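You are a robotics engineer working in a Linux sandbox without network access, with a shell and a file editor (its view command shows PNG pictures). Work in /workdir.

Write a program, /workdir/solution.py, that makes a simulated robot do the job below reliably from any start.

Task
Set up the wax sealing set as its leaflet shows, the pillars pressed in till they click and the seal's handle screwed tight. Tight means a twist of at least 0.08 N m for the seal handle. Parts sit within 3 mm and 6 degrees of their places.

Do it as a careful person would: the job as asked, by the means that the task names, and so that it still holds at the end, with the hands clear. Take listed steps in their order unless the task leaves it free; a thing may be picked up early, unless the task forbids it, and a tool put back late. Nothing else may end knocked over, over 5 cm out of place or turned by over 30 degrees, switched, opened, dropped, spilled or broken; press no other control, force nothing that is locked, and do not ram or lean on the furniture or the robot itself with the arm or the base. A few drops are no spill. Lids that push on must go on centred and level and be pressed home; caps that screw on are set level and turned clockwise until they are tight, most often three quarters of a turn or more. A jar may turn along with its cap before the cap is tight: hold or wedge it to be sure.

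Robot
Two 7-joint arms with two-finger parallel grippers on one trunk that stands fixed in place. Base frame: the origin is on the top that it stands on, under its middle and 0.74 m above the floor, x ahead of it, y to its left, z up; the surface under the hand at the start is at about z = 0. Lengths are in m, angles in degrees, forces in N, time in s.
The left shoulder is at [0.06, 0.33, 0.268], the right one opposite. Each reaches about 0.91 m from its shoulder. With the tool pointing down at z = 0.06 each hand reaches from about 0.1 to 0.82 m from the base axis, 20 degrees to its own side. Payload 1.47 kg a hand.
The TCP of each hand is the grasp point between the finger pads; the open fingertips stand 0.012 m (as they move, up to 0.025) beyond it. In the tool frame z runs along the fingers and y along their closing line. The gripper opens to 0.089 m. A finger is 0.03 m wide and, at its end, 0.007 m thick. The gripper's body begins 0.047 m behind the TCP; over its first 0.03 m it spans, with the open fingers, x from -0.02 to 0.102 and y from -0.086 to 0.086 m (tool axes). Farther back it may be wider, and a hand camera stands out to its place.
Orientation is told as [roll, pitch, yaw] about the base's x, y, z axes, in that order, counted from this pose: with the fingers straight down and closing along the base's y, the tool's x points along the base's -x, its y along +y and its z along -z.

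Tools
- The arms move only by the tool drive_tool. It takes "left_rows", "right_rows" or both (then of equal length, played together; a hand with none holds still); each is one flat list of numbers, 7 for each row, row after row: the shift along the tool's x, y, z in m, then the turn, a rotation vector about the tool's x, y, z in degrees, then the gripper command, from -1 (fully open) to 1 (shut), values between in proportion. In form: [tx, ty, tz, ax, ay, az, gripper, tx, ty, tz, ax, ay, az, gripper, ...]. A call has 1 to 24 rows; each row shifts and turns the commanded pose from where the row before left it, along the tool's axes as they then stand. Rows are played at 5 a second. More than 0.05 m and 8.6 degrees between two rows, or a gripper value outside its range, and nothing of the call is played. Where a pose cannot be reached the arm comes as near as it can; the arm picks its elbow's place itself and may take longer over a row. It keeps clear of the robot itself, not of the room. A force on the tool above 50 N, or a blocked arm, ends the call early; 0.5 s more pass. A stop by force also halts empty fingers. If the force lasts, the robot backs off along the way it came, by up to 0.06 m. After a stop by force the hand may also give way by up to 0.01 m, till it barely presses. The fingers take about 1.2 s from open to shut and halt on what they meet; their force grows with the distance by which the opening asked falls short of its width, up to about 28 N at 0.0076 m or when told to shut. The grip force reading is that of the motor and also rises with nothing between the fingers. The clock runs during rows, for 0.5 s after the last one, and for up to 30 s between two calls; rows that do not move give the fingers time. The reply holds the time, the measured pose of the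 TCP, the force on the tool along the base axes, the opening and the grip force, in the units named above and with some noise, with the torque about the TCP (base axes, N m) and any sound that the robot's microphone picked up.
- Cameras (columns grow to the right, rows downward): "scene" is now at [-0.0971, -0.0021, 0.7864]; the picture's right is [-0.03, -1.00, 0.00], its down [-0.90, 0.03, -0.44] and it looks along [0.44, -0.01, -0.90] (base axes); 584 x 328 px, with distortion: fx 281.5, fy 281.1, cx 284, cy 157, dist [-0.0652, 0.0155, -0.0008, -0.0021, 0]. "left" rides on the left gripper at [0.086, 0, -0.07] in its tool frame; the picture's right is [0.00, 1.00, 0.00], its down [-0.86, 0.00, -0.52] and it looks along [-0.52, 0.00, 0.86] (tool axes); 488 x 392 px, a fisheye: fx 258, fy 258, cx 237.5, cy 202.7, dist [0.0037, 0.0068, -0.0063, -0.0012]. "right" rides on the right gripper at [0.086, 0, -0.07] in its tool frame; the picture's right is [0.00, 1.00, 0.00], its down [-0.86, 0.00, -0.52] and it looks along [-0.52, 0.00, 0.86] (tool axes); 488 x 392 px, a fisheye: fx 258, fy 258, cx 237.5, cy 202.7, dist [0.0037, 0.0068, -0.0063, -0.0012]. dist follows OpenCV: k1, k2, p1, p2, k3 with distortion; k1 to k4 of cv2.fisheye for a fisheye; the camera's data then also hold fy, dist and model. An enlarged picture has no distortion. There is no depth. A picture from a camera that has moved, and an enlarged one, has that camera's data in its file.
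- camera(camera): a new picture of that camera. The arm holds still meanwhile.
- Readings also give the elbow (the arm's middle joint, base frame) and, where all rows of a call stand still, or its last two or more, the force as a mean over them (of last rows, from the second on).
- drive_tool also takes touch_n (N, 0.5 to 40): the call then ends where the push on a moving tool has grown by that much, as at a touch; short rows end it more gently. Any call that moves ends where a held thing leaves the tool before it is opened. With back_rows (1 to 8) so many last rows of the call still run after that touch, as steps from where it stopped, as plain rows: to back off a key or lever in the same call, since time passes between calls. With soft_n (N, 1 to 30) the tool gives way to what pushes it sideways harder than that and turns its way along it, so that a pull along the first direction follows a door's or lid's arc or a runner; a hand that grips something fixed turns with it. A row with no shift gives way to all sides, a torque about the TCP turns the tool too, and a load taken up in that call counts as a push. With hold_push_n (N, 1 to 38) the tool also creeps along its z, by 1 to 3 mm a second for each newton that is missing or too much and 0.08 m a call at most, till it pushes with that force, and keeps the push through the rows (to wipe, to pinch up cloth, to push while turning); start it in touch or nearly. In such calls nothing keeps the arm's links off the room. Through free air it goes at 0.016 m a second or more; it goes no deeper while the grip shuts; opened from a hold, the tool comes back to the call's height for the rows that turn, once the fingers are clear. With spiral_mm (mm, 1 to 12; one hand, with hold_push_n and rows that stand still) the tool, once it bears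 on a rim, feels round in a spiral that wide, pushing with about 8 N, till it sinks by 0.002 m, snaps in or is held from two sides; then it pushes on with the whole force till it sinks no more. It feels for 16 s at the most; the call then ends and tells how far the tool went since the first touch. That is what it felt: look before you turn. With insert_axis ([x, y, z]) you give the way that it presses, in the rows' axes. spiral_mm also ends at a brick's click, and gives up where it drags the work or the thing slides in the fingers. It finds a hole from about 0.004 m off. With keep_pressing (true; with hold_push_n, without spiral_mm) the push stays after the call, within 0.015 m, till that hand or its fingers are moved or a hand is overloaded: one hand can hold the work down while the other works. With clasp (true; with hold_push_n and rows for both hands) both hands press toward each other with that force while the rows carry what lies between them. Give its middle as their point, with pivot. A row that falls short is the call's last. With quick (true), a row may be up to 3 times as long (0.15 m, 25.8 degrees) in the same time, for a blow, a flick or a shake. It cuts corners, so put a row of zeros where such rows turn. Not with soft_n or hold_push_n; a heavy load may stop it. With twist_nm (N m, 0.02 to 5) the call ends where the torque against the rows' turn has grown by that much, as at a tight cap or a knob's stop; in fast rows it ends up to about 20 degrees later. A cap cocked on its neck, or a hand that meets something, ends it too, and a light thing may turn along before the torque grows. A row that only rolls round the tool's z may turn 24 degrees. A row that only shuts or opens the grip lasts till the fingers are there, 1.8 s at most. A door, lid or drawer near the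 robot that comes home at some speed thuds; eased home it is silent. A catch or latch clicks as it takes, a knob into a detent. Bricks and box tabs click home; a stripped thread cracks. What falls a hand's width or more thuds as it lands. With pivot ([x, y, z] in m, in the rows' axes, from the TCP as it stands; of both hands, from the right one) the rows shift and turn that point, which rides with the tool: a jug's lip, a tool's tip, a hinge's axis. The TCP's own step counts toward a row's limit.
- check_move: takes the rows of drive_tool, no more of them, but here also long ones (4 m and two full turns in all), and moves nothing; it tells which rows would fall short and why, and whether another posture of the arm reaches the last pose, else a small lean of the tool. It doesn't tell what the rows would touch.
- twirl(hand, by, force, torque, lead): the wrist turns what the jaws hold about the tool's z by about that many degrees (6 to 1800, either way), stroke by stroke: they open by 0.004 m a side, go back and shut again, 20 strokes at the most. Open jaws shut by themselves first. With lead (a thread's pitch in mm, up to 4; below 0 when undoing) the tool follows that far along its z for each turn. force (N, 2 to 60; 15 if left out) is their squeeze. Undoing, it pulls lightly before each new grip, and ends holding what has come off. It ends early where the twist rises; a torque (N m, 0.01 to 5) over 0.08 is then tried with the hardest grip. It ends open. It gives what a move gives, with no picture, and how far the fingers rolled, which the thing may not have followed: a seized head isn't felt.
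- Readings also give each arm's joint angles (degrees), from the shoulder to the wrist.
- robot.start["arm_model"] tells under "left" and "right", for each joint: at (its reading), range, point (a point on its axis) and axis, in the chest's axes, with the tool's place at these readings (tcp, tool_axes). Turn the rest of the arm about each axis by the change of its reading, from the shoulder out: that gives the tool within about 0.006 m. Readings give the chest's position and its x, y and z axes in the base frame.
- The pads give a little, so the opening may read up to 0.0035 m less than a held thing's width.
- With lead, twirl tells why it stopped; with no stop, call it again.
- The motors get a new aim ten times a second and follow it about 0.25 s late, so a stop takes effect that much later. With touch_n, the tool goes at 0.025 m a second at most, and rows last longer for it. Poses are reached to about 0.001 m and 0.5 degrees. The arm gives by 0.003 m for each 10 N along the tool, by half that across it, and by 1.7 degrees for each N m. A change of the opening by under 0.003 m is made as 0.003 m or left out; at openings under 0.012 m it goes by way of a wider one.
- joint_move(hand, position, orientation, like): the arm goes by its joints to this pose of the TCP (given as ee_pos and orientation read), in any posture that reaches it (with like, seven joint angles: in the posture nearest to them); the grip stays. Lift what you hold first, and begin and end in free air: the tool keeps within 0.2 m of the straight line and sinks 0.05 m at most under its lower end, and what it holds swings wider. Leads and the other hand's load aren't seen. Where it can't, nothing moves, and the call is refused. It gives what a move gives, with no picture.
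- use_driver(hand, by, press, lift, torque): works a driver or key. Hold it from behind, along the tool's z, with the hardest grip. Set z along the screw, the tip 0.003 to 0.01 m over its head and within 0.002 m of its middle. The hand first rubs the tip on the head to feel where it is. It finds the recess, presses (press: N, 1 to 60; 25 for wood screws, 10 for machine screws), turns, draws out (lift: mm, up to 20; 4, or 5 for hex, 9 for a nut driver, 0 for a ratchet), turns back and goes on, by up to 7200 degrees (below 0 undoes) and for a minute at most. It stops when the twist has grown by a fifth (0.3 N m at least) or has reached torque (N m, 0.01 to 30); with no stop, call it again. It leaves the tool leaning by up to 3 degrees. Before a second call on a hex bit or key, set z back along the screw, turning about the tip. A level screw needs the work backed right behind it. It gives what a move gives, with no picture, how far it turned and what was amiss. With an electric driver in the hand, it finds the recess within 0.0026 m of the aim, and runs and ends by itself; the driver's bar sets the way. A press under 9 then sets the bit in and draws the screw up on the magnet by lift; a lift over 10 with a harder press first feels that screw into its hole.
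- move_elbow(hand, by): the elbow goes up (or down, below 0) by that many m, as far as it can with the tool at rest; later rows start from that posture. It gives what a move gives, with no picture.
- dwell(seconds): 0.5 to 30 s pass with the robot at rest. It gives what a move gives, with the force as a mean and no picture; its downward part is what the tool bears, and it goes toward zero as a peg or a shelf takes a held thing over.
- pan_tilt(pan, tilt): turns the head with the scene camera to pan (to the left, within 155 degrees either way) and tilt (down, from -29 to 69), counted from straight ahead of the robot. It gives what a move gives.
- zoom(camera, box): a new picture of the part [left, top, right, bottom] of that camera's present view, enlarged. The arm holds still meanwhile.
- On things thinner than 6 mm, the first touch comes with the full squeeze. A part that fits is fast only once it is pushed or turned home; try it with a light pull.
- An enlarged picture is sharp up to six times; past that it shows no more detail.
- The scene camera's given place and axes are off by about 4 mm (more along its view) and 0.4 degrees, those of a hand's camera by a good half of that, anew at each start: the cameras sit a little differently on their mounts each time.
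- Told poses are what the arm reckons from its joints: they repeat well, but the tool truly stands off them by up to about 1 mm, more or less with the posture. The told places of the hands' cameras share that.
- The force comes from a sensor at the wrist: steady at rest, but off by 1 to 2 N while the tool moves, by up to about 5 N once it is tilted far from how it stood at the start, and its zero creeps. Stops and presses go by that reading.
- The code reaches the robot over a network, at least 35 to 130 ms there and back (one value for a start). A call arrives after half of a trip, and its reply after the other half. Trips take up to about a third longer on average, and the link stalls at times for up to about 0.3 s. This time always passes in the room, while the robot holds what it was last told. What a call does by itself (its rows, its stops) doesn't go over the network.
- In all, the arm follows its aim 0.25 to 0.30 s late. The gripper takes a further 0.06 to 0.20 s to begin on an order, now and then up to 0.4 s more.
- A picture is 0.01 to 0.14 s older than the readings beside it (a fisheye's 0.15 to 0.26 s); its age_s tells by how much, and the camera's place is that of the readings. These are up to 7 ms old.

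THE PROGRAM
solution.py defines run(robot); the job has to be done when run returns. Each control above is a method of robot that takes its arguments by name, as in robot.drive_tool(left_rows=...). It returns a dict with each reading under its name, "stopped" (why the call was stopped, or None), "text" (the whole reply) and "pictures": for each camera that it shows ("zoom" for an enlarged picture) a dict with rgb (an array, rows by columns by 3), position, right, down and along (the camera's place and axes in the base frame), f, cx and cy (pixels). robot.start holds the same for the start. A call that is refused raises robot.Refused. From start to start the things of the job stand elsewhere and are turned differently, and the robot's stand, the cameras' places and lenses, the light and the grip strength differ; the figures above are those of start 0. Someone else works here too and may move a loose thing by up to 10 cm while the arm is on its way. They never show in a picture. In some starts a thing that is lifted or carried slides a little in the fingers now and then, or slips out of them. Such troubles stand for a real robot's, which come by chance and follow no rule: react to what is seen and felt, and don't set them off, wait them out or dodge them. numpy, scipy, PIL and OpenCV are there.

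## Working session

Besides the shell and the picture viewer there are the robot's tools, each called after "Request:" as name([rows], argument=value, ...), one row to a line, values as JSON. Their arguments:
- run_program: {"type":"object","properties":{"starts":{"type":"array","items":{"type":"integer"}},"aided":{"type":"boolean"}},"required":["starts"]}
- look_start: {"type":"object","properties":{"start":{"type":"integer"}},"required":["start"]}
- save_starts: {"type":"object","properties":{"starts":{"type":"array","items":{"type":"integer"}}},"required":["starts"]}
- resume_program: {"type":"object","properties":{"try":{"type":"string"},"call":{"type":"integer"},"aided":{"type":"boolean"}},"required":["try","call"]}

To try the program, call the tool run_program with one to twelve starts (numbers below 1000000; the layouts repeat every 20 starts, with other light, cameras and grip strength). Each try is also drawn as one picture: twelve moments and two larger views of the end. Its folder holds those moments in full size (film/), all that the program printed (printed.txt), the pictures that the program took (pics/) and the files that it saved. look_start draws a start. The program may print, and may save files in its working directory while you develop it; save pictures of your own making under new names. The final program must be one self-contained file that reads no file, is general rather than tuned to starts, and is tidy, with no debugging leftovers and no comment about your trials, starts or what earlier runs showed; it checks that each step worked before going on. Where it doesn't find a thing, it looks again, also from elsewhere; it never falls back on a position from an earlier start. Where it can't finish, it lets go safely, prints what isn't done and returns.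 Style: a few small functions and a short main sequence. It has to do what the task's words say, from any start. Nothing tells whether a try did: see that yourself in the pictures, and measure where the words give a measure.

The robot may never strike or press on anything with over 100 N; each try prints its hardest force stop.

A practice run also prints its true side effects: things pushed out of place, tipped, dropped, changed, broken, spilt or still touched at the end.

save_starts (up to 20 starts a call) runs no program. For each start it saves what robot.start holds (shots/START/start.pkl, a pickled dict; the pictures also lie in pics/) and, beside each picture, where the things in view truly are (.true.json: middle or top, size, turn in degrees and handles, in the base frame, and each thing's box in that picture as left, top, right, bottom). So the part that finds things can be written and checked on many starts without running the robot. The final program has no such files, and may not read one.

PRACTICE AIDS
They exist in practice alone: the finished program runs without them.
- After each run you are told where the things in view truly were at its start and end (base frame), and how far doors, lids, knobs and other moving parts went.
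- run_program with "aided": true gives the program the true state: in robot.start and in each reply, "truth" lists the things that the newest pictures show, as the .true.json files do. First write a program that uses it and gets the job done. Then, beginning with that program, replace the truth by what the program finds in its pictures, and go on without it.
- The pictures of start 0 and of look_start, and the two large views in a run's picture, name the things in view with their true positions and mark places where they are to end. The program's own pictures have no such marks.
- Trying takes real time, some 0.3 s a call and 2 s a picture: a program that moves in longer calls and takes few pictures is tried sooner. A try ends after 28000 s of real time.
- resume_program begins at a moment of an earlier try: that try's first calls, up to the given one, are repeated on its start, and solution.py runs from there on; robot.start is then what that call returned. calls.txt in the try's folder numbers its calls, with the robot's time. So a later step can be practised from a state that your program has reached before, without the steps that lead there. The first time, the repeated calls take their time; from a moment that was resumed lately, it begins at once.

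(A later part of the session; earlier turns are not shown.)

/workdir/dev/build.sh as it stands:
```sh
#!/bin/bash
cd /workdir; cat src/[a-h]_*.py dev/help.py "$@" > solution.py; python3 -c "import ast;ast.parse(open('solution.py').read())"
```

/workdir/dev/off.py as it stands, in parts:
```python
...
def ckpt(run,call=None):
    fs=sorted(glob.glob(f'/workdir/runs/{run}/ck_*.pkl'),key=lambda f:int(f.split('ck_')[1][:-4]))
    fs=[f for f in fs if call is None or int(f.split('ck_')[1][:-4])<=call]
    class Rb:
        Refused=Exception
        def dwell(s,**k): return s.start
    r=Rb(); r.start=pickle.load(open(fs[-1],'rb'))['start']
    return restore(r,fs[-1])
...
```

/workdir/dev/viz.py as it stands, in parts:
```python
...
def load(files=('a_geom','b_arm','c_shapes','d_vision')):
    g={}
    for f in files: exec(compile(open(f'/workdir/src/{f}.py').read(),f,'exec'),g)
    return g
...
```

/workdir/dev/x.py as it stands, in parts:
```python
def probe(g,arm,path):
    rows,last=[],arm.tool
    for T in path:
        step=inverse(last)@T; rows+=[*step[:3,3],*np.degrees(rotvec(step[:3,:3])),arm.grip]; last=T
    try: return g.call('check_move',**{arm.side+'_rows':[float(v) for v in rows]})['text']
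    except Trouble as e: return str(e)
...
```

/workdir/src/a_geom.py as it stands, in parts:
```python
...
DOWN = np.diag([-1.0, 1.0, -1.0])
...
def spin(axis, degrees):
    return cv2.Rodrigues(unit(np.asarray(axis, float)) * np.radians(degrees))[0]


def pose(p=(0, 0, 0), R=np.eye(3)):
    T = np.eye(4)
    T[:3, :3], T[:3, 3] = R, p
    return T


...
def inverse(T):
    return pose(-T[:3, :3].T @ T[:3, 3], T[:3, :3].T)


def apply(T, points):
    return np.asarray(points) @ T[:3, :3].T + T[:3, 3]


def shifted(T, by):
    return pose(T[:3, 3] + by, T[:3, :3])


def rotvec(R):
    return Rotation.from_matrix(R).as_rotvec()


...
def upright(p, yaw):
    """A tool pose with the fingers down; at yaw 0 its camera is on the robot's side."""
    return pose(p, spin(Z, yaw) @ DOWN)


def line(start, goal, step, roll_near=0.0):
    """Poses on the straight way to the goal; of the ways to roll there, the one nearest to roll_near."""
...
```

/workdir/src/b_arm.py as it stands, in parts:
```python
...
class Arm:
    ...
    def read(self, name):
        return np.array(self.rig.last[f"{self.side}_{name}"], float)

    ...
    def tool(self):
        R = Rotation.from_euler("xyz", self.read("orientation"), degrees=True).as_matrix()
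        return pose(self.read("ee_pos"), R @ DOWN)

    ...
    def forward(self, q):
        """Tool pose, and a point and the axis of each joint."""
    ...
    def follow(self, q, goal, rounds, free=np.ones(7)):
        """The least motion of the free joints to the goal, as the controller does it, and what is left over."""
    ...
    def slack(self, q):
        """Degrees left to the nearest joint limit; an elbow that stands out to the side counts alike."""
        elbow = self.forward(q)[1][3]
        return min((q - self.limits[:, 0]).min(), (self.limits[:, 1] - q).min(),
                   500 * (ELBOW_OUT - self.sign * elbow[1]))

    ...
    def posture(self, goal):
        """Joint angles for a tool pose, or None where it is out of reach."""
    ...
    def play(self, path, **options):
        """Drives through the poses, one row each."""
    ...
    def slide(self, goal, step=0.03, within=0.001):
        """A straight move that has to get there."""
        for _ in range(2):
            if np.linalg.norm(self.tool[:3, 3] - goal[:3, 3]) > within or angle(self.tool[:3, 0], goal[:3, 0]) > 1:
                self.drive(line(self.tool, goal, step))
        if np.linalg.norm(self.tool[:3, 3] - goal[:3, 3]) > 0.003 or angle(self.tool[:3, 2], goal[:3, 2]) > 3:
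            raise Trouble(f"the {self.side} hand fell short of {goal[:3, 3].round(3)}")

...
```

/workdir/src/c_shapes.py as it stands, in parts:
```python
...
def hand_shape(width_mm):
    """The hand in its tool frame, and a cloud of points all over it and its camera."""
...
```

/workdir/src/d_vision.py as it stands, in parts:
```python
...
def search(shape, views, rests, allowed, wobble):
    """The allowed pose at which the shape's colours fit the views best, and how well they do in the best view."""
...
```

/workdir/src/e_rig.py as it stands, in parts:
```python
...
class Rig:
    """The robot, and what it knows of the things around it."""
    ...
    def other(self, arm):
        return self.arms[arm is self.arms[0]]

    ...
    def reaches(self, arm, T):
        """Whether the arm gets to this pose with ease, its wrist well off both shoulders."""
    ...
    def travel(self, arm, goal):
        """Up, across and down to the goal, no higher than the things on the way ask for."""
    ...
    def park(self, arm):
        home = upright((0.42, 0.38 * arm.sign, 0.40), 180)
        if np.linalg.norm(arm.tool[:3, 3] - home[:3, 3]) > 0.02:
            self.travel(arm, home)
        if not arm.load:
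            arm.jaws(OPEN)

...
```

View /tmp/a.png

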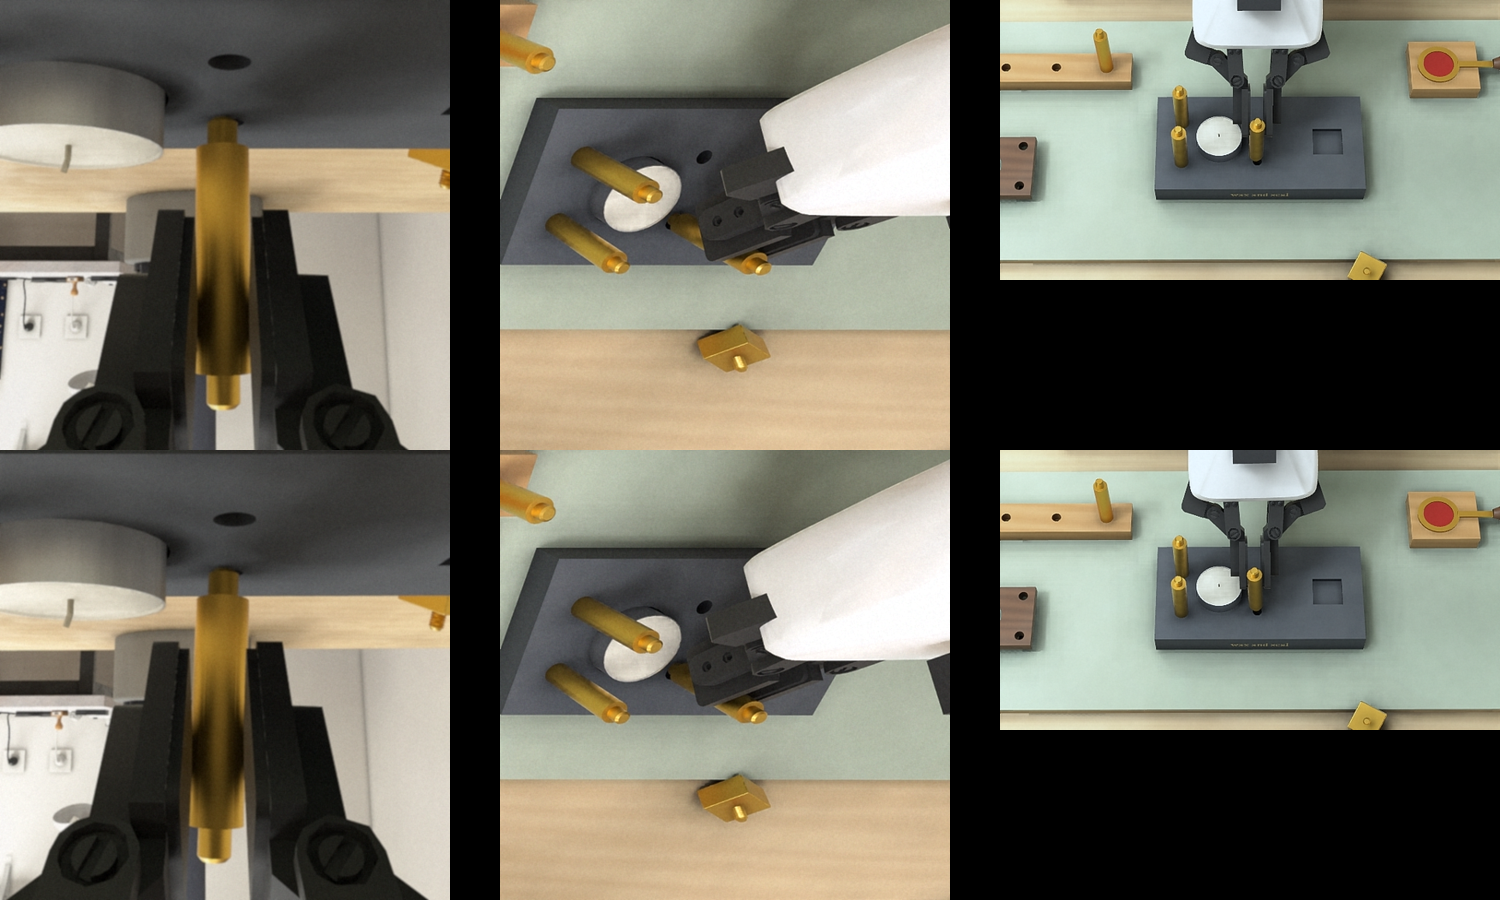

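```bash
cd /workdir; cat > dev/m3.py <<'E'
def links(arm,q):
    T,p,_=arm.forward(q); return [p[0]*(1,1,0),p[1],p[3],p[5],T[:3,3]]
def run(robot):
    rig=Rig(robot)
    for a in rig.arms: rig.park(a)
    out=[]
    for arm in rig.arms:
        s=-arm.sign
        for z,yaw,lean,y in [(0.15,180,0,0.33),(0.15,0,0,0.39),(0.28,90,0,0.33),(0.15,-90,25,0.39),(0.15,90,0,0.2),(0.28,180,0,0.42)]:
            T=pose((0.36,s*y,z),spin(Y,lean)@upright((0,0,0),yaw)[:3,:3])
            try:
                if arm.posture(T) is None: print('none',z,yaw); continue
                rig.travel(arm,T)
                path=[shifted(arm.tool,-0.01*k*X) for k in range(1,24)]
                r=arm.play(path)
                print(arm.side,z,yaw,lean,y,arm.read('ee_pos'),[l[:170] for l in r['text'].split('\n') if not re.match(r'(time_s|left|right|chest|head pan|$)',l)])
                out.append((arm.side,[links(a,a.read('joint angles')) for a in rig.arms],arm.tool,rig.other(arm).tool))
                arm.slide(T,within=0.003)
            except Trouble as t: print('T',z,yaw,t)
        rig.park(arm)
    pickle.dump(out,open('probe.pkl','wb'))
E
dev/build.sh dev/m3.py
```

```text
(no output)
```

Request:
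run_program(starts=[11])

```text
start 11: the program ran to its end; ended at 61 s after 22 calls; force stops 0; side effects: none; picture: runs/031_start11/film.png
truly, at the start (base frame, m): slate foot middle [0.255, -0.12, 0.018], turned 143.0 degrees; tea light middle [0.211, 0.049, 0.016], turned -91.0 degrees; stove plate middle [0.212, 0.143, 0.02], turned -91.0 degrees; melting spoon middle [0.306, -0.292, 0.023], turned -91.0 degrees; seal die middle [0.194, -0.389, 0.02], turned -158.0 degrees; brass pillar middle [0.313, 0.177, 0.046], turned -91.0 degrees; brass pillar middle [0.312, 0.132, 0.046], turned -91.0 degrees; brass pillar middle [0.312, 0.087, 0.046], turned -91.0 degrees; brass pillar middle [0.311, 0.042, 0.046], turned -91.0 degrees; seal handle middle [0.196, -0.297, 0.019], turned 134.0 degrees; sealing leaflet middle [0.505, -0.11, 0.133], turned -91.0 degrees; sealing project board middle [0.249, -0.092, 0.012], turned -91.0 degrees
truly, at the end (base frame, m): slate foot middle [0.255, -0.12, 0.018], turned 143.0 degrees; tea light middle [0.211, 0.049, 0.016], turned -91.0 degrees; stove plate middle [0.212, 0.143, 0.02], turned -91.0 degrees; melting spoon middle [0.306, -0.292, 0.023], turned -91.0 degrees; seal die middle [0.194, -0.389, 0.02], turned -158.0 degrees; brass pillar middle [0.313, 0.177, 0.046], turned -91.0 degrees; brass pillar middle [0.312, 0.132, 0.046], turned -91.0 degrees; brass pillar middle [0.312, 0.087, 0.046], turned -91.0 degrees; brass pillar middle [0.311, 0.042, 0.046], turned -91.0 degrees; seal handle middle [0.196, -0.297, 0.019], turned 134.0 degrees; painting cloth middle [0.261, 0.407, 0.02], its own corners [[0.243, 0.404, 0.001], [0.202, 0.326, 0.007], [0.306, 0.377, 0.001], [0.355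, 0.513, 0.018]], 29% lying open; sealing leaflet middle [0.505, -0.11, 0.133], turned -91.0 degrees; address label middle [0.237, 0.632, 0.075], turned -90.0 degrees
none 0.15 180
none 0.15 0
none 0.28 90
none 0.15 -90
left 0.15 90 0 0.2 [ 0.1832 -0.2001  0.1518] []
none 0.28 180
none 0.15 180
none 0.15 0
none 0.28 90
none 0.15 -90
right 0.15 90 0 0.2 [0.1308 0.1998 0.1507] []
none 0.28 180
```

```bash
cd /workdir; grep -v "joints allow" runs/031_start11/trace.txt | cut -c1-260 | tail -16; cat > /tmp/t.py <<'E'
import sys; sys.path.insert(0,'/workdir/dev')
from off import *
g=ckpt('026_start11'); L=g.arms[0]
print(L.limits.tolist()); print(L.points.round(3))
T=pose((0.1948,-0.3891,0.009),spin(Z,143-121.4))
for lean in (0,15,23):
  for z in (0.04,0.08,0.139,0.2,0.289):
    P=pose((0.195,-0.389,z),spin(X,-lean)@DOWN); q=L.posture(P)
    print(lean,z,None if q is None else q.round(), None if q is None else round(np.linalg.norm(L.forward(q)[1][5]-L.points[1]),3))
E
python3 /tmp/t.py; sed -n '400,409p' runs/026_start11/calls.txt | tr '\n' ';'; grep "^\[40" runs/026_start11/log.txt
```

```text
8 drive_tool left n=23 [0.1832, -0.2001, 0.1518] [0.0, 0.3, 90.0] q=[60.0, 19.1, 18.7, 106.5, -7.3, 55.2, -8.1] w=0.0887 F=[0.2, 0.0, 0.0]  []
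      left hand out of reach, approached as far as the arm can: row 18 (row 18: the arm would meet the other arm; short by 0.004 m and 0.0 degrees)
9 drive_tool left n=8 [0.3609, -0.2008, 0.1493] [0.1, -0.3, 89.9] q=[51.2, 31.9, 11.9, 86.9, -7.1, 62.3, -25.4] w=0.0887 F=[0.0, 0.2, 0.1]  []
10 drive_tool left n=21 [0.4199, 0.3817, 0.3972] [0.3, -0.1, -179.9] q=[16.0, -21.8, -18.5, 109.3, -6.5, 91.6, -1.4] w=0.0887 F=[-0.2, 0.0, -0.2]  []
11 drive_tool left n=3 [0.4206, 0.3791, 0.4002] [-0.2, -0.1, 179.7] q=[16.1, -21.6, -18.0, 108.7, -6.7, 92.0, -1.3] w=0.0887 F=[-0.2, -0.1, 0.1]  []
12 drive_tool left n=3 [0.4197, 0.3805, 0.4002] [-0.2, -0.1, -179.8] q=[15.9, -21.8, -18.0, 108.9, -6.8, 92.0, -0.9] w=0.0887 F=[-0.1, 0.0, 0.0]  []
13 drive_tool right n=7 [0.405, -0.2271, 0.3336] [0.2, 0.0, 156.2] q=[-19.7, -26.9, 28.4, 121.7, 12.4, 82.6, 28.2] w=0.0887 F=[-0.1, -0.2, -0.3]  []
14 joint_move right n=0 [0.4011, -0.1973, 0.3203] [-0.3, 0.0, 151.8] q=[19.9, -22.2, 1.0, 123.7, 0.5, 78.3, 49.0] w=0.0887 F=[-0.2, 0.0, 0.1] [0.40118947368421054, -0.19697894736842103, 0.32057368421052634] [ 21. -22.   0. 124.   0.  78.  50.]
15 drive_tool right n=15 [0.3598, 0.1998, 0.149] [0.1, 0.1, 90.0] q=[44.2, 32.6, 21.0, 87.5, -12.5, 62.4, 158.0] w=0.0887 F=[0.2, 0.2, -0.2]  []
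16 drive_tool right n=3 [0.3598, 0.2004, 0.1496] [0.1, 0.1, 90.0] q=[44.2, 32.7, 21.0, 87.2, -12.5, 62.6, 158.0] w=0.0887 F=[0.0, -0.2, 0.1]  []
17 drive_tool right n=23 [0.1308, 0.1998, 0.1507] [0.1, 0.1, 90.0] q=[71.5, 17.2, 11.8, 108.6, -4.1, 54.7, 175.2] w=0.0887 F=[0.3, -0.1, 0.0]  []
18 drive_tool right n=10 [0.3609, 0.2001, 0.1498] [0.2, 0.1, 90.0] q=[56.4, 31.1, 5.1, 87.4, -2.9, 61.7, 152.1] w=0.0887 F=[-0.2, 0.1, -0.4]  []
19 drive_tool right n=14 [0.3966, -0.1665, 0.3072] [-0.1, 0.3, 146.9] q=[37.4, -20.9, -9.6, 124.5, -3.7, 75.9, 62.4] w=0.0887 F=[-0.2, -0.2, 0.1]  []
20 joint_move right n=0 [0.4009, -0.1971, 0.3203] [-0.1, -0.1, 151.6] q=[20.2, -22.0, 0.9, 123.5, 0.4, 78.5, 49.3] w=0.0887 F=[0.1, 0.2, -0.3] [0.40133684210526316, -0.19681052631578955, 0.32098947368421055] [ 21. -22.   0. 123.  -0.  79.  50.]
21 drive_tool right n=8 [0.4207, -0.3798, 0.4012] [0.3, -0.2, 180.0] q=[16.7, -21.6, -18.5, 108.4, -7.0, 92.3, -0.8] w=0.0887 F=[0.0, 0.1, -0.2]  []
22 drive_tool right n=3 [0.4196, -0.3797, 0.4] [-0.1, -0.1, 180.0] q=[16.7, -21.9, -18.7, 108.8, -6.7, 92.0, -0.9] w=0.0887 F=[0.0, 0.0, 0.1]  []
[[-175.0, 175.0], [-116.0, 118.0], [-175.0, 175.0], [-3.0, 181.0], [-175.0, 175.0], [-95.0, 178.0], [-175.0, 175.0]]
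[[0.06  0.33  0.268]
 [0.06  0.33  0.268]
 [0.076 0.325 0.56 ]
 [0.121 0.298 0.558]
 [0.422 0.121 0.595]
 [0.422 0.121 0.595]
 [0.488 0.083 0.498]]
0 0.04 None None
0 0.08 None None
0 0.139 None None
0 0.2 None None
0 0.289 None None
15 0.04 [  79.   55.    0.   70.    4.   40. -104.] 0.595
15 0.08 [  79.   51.    0.   70.    4.   44. -104.] 0.596
15 0.139 [  79.   47.    0.   67.    4.   51. -103.] 0.602
15 0.2 [  79.   45.    0.   61.    3.   60. -103.] 0.614
15 0.289 [  78.   49.    0.   40.    3.   77. -102.] 0.642
23 0.04 [  79.   51.    0.   81.   10.   26. -109.] 0.568
23 0.08 [  79.   47.    0.   81.    9.   30. -108.] 0.567
23 0.139 [  79.   42.    0.   80.    8.   36. -107.] 0.571
23 0.2 [  78.   38.    0.   76.    7.   44. -106.] 0.582
23 0.289 [  78.   36.    0.   64.    6.   57. -104.] 0.608
400 752.6 s drive_tool;401 753.9 s drive_tool;402 754.0 s zoom;403 755.4 s drive_tool;404 759.1 s drive_tool;405 760.5 s drive_tool;406 762.2 s drive_tool;407 763.7 s drive_tool;408 765.4 s drive_tool;409 767.6 s drive_tool;[402] last look [ 0.7 -0.  -0. ] 0.69 1.0
[405]   gripped 760.5 z [0.1954, -0.3883, 0.0396] w 0.0239 F [-0.4, 0.6, -0.3] M [-0.09, -0.05, 0.02] 
[408] TROUBLE putting in the die the left hand fell short of [ 0.195 -0.389  0.139]
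```

```bash
cd /workdir; cat > dev/m3.py <<'E'
def run(robot):
    rig=Rig(robot); R=np.random.default_rng(1)
    for a in rig.arms: rig.park(a)
    out=[]; shown=0
    for arm in rig.arms:
      for s in (-arm.sign,arm.sign):
        for yaw in (0,90,180,270):
            T=upright((0.33,s*0.2,0.16),yaw)
            if not rig.reaches(arm,T): continue
            rig.travel(arm,T)
            for k in range(22):
                a=R.uniform(-60,110); d=R.uniform(0.06,0.16)
                p=np.array([0.06+d*np.cos(np.radians(a)),s*(0.33-d*np.sin(np.radians(a))),R.uniform(0.03,0.25)])
                G=pose(p,spin(spin(Z,R.uniform(0,360))@X,R.uniform(0,35))@upright(p,yaw+R.uniform(-45,45))[:3,:3])
                path=[line(arm.tool,G,1)[0]]; n=23
                lean=rotvec(arm.tool[:3,:3].T@G[:3,:3])
                path=[pose(arm.tool[:3,3]+(p-arm.tool[:3,3])*i/n,arm.tool[:3,:3]@cv2.Rodrigues(lean*i/n)[0]) for i in range(1,n+1)]
                rows,last=[],arm.tool
                for P in path:
                    st=inverse(last)@P; rows+=[*st[:3,3],*np.degrees(rotvec(st[:3,:3])),-1]; last=P
                r=robot.check_move(**{arm.side+'_rows':[float(v) for v in rows]})
                if shown<3: print(r['text'][:500]); shown+=1
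                out.append((arm.side,[x.read('joint angles') for x in rig.arms],path,r['text']))
        rig.park(arm)
    pickle.dump((robot.start,out),open('probe.pkl','wb'))
E
dev/build.sh dev/m3.py
```

```text
(no output)
```

Request:
run_program(starts=[11])

```text
start 11: the program ran to its end; ended at 155 s after 356 calls; force stops 0; side effects: none; picture: runs/032_start11/film.png
truly, at the start (base frame, m): slate foot middle [0.255, -0.12, 0.018], turned 143.0 degrees; tea light middle [0.211, 0.049, 0.016], turned -91.0 degrees; stove plate middle [0.212, 0.143, 0.02], turned -91.0 degrees; melting spoon middle [0.306, -0.292, 0.023], turned -91.0 degrees; seal die middle [0.194, -0.389, 0.02], turned -158.0 degrees; brass pillar middle [0.313, 0.177, 0.046], turned -91.0 degrees; brass pillar middle [0.312, 0.132, 0.046], turned -91.0 degrees; brass pillar middle [0.312, 0.087, 0.046], turned -91.0 degrees; brass pillar middle [0.311, 0.042, 0.046], turned -91.0 degrees; seal handle middle [0.196, -0.297, 0.019], turned 134.0 degrees; sealing leaflet middle [0.505, -0.11, 0.133], turned -91.0 degrees; sealing project board middle [0.249, -0.092, 0.012], turned -91.0 degrees
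truly, at the end (base frame, m): slate foot middle [0.255, -0.12, 0.018], turned 143.0 degrees; tea light middle [0.211, 0.049, 0.016], turned -91.0 degrees; stove plate middle [0.212, 0.143, 0.02], turned -91.0 degrees; melting spoon middle [0.306, -0.292, 0.023], turned -91.0 degrees; seal die middle [0.194, -0.389, 0.02], turned -158.0 degrees; brass pillar middle [0.313, 0.177, 0.046], turned -91.0 degrees; brass pillar middle [0.312, 0.132, 0.046], turned -91.0 degrees; brass pillar middle [0.312, 0.087, 0.046], turned -91.0 degrees; brass pillar middle [0.311, 0.042, 0.046], turned -91.0 degrees; seal handle middle [0.196, -0.297, 0.019], turned 134.0 degrees; painting cloth middle [0.261, 0.407, 0.02], its own corners [[0.243, 0.404, 0.001], [0.202, 0.326, 0.007], [0.306, 0.377, 0.001], [0.355, 0.513, 0.018]], 29% lying open; sealing leaflet middle [0.505, -0.11, 0.133], turned -91.0 degrees; address label middle [0.237, 0.632, 0.075], turned -90.0 degrees
left hand would fall short: row 22 (row 22: the arm would meet the other arm; short by 0.006 m and 0.0 degrees; no clear posture reaches the last pose from here; it does with the tool turned by [-15.0, 2.0, -1.0] degrees about the base axes)
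left hand would fall short: row 8, 9, 10, 11, 12, 13, 14, 15, 16, 17, 18, 19, 20, 21, 22, 23 (row 8: the arm would meet the other arm; short by 0.004 m and 0.0 degrees; no clear posture reaches the last pose from here)
left hand would fall short: row 19, 20, 21, 22, 23 (row 19: the arm would meet the other arm; short by 0.009 m and 0.0 degrees; no clear posture reaches the last pose from here; it does with the tool turned by [-18.0, 24.0, -2.0] degrees about the base axes)
```

```bash
cd /workdir; cat > dev/t15.py <<'E'
import sys,re; sys.path.insert(0,'/workdir/dev')
from off import *
from collections import Counter
start,out=pickle.load(open('runs/032_start11/probe.pkl','rb'))
class Rb: pass
r=Rb(); r.start=start; g=Rig(r)
def bones(arm,q):
    T,p,_=arm.forward(q); return [p[0]*(1,1,0),p[1],p[3],p[5],T[:3,3]-0.08*T[:3,2]]
def seg(a,b,n=12): return np.linspace(a,b,n)
def dist(A,B): return np.linalg.norm(A[:,None]-B[None],axis=2).min()
rows=[]
for side,qs,path,text in out:
    i=side=='right'; arm,oth=g.arms[i],g.arms[1-i]; q=qs[i]
    m=re.search(r'\(row (\d+): ([^;]*);',text)
    n=int(m.group(1)) if m else len(path); why=m.group(2) if m else 'ok'
    for k,T in enumerate(path[:n]):
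        q=arm.follow(q,T,5)[0]
        if k>=n-2:
            b,o=bones(arm,q),bones(oth,qs[1-i]); cloud=apply(T,hand_shape(89).cloud[::3])
            col=lambda a:min(np.hypot(*(cloud-a.points[0])[:,:2].T))
            rows.append((why if k==n-1 else 'ok',col(oth),dist(seg(b[2],b[3]),np.vstack([seg(o[j],o[j+1]) for j in range(4)])),dist(seg(b[3],b[4]),np.vstack([seg(o[j],o[j+1]) for j in range(4)])),col(arm),np.hypot(*(b[3]-b[1])[:2]),arm.slack(q),np.hypot(*(T[:3,3]-0.22*T[:3,2]-oth.points[0])[:2]),np.hypot(*(T[:3,3]-0.22*T[:3,2]-arm.points[0])[:2]),*q))
print(Counter(r[0] for r in rows))
np.set_printoptions(precision=3,suppress=True,linewidth=200)
print('cloud-other col, forearm-other, hand-other, cloud-own col, wrist-own, slack, w22 other, w22 own')
for why in set(r[0] for r in rows):
    A=np.array([r[1:9] for r in rows if r[0]==why]); print(why); print(np.percentile(A,[0,10,50,90,100],axis=0))
A=np.array([r[1:9] for r in rows if 'other arm' in r[0]]); print(A[np.argsort(-A[:,0])[:12]])
A=np.array([r[1:] for r in rows if 'itself' in r[0] or 'own' in r[0] or 'robot' in r[0]]); print(A[np.argsort(-A[:,3])[:12]] if len(A) else '')
E
dev/build.sh dev/none.py; python3 dev/t15.py
```

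```text
Counter({'ok': 357, 'the arm would meet the other arm': 130, "the arm would meet the robot's body": 93, 'joint 2, 4 at its end (1 is at the shoulder)': 20, 'the arm is stretched': 10, 'joint 4, 7 at its end (1 is at the shoulder)': 5, 'joint 4 at its end (1 is at the shoulder)': 1})
cloud-other col, forearm-other, hand-other, cloud-own col, wrist-own, slack, w22 other, w22 own
joint 2, 4 at its end (1 is at the shoulder)
[[  0.46    0.587   0.548   0.029   0.037 -72.128   0.552   0.11 ]
 [  0.468   0.596   0.562   0.061   0.06  -44.009   0.569   0.135]
 [  0.531   0.631   0.617   0.071   0.064  -9.03    0.627   0.14 ]
 [  0.581   0.666   0.663   0.084   0.083  -7.345   0.682   0.157]
 [  0.606   0.675   0.687   0.101   0.088  -6.851   0.721   0.158]]
the arm would meet the robot's body
[[  0.032   0.137   0.113   0.009   0.017 -95.733   0.105   0.089]
 [  0.06    0.182   0.136   0.046   0.041 -34.237   0.135   0.117]
 [  0.49    0.597   0.577   0.059   0.086  -1.241   0.583   0.151]
 [  0.595   0.655   0.666   0.544   0.546  71.188   0.688   0.624]
 [  0.643   0.717   0.72    0.6     0.635  81.792   0.762   0.704]]
the arm is stretched
[[ 0.065  0.141  0.114  0.57   0.613  3.403  0.141  0.699]
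 [ 0.065  0.141  0.12   0.573  0.623  3.552  0.149  0.701]
 [ 0.077  0.175  0.143  0.599  0.632  8.267  0.167  0.715]
 [ 0.098  0.204  0.173  0.636  0.64  24.203  0.199  0.723]
 [ 0.104  0.212  0.198  0.643  0.642 31.885  0.226  0.727]]
joint 4, 7 at its end (1 is at the shoulder)
[[  0.465   0.557   0.523   0.07    0.074 -75.448   0.521   0.137]
 [  0.465   0.565   0.527   0.074   0.075 -62.042   0.525   0.139]
 [  0.496   0.576   0.571   0.084   0.094 -32.457   0.554   0.161]
 [  0.516   0.591   0.59    0.09    0.11   -3.012   0.593   0.173]
 [  0.525   0.598   0.598   0.09    0.112  -1.816   0.602   0.176]]
joint 4 at its end (1 is at the shoulder)
[[  0.491   0.614   0.578   0.04    0.057 -47.188   0.576   0.125]
 [  0.491   0.614   0.578   0.04    0.057 -47.188   0.576   0.125]
 [  0.491   0.614   0.578   0.04    0.057 -47.188   0.576   0.125]
 [  0.491   0.614   0.578   0.04    0.057 -47.188   0.576   0.125]
 [  0.491   0.614   0.578   0.04    0.057 -47.188   0.576   0.125]]
ok
[[  0.022   0.113   0.112   0.025   0.032 -88.861   0.093   0.099]
 [  0.063   0.169   0.141   0.062   0.072 -27.114   0.137   0.14 ]
 [  0.116   0.264   0.202   0.442   0.441  16.056   0.23    0.52 ]
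 [  0.59    0.635   0.658   0.579   0.604  78.339   0.681   0.68 ]
 [  0.714   0.714   0.783   0.65    0.649  90.394   0.824   0.718]]
the arm would meet the other arm
[[  0.009   0.101   0.101   0.393   0.379 -23.404   0.08    0.459]
 [  0.047   0.145   0.119   0.447   0.455   2.189   0.118   0.53 ]
 [  0.07    0.202   0.153   0.505   0.525  64.551   0.154   0.6  ]
 [  0.104   0.258   0.19    0.587   0.608  82.194   0.206   0.682]
 [  0.129   0.293   0.212   0.658   0.637  90.14    0.231   0.714]]
[[ 0.129  0.27   0.205  0.492  0.483 55.951  0.231  0.561]
 [ 0.121  0.249  0.19   0.469  0.451 71.313  0.195  0.53 ]
 [ 0.121  0.248  0.202  0.501  0.519 63.243  0.209  0.593]
 [ 0.119  0.238  0.212  0.495  0.534 72.455  0.205  0.604]
 [ 0.116  0.292  0.184  0.43   0.408 63.048  0.205  0.488]
 [ 0.114  0.264  0.2    0.487  0.475 63.47   0.224  0.554]
 [ 0.114  0.258  0.212  0.468  0.482 78.853  0.216  0.558]
 [ 0.112  0.235  0.192  0.483  0.461 74.357  0.18   0.538]
 [ 0.112  0.231  0.188  0.439  0.486 13.147  0.186  0.559]
 [ 0.111  0.264  0.212  0.494  0.483 77.6    0.223  0.562]
 [ 0.111  0.259  0.198  0.457  0.496  3.361  0.227  0.57 ]
 [ 0.109  0.23   0.196  0.503  0.524 70.027  0.192  0.598]]
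[[  0.068   0.227   0.155   0.6     0.635  48.997   0.224   0.704  63.931  64.554  16.47   45.997  12.727  81.949 122.578]
 [  0.059   0.137   0.128   0.595   0.594  69.459   0.121   0.671  79.503  48.541   0.     68.754  -7.395  60.862 -29.886]
 [  0.063   0.175   0.15    0.59    0.569  74.475   0.149   0.646  75.505  43.525   1.976  79.496  -1.962  56.288  -1.045]
 [  0.062   0.205   0.145   0.572   0.565  76.02    0.181   0.643  65.537  41.98   12.695  80.186   8.466  55.081 -33.055]
 [  0.05    0.138   0.127   0.571   0.586  24.404   0.115   0.662  80.547  44.74   -1.     71.116  -7.758  63.75  150.596]
 [  0.065   0.159   0.129   0.563   0.565  74.172   0.13    0.642  74.597  43.828   5.482  81.289  -3.967  54.657 -46.819]
 [  0.06    0.182   0.147   0.559   0.541  81.792   0.152   0.62   80.376  36.208  -4.388  88.587   5.465  46.404   6.714]
 [  0.061   0.186   0.15    0.558   0.546  74.079   0.166   0.626  73.934  43.921   2.823  88.429   7.987  37.517 -22.105]
 [  0.056   0.167   0.134   0.549   0.545  24.565   0.128   0.625  78.757  38.827  -0.155  88.238  -4.877  40.232 150.435]
 [  0.037   0.156   0.113   0.546   0.553  75.374   0.108   0.629  69.3    42.626  14.954  85.652 -15.627  53.089  79.158]
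 [  0.061   0.178   0.146   0.537   0.529  80.277   0.134   0.604  79.941  37.723  -1.577  93.671  -4.698  50.485  15.428]
 [  0.032   0.159   0.131   0.535   0.552  80.995   0.105   0.622  77.107  37.005   5.488  83.724 -11.618  69.644 -20.771]]
```

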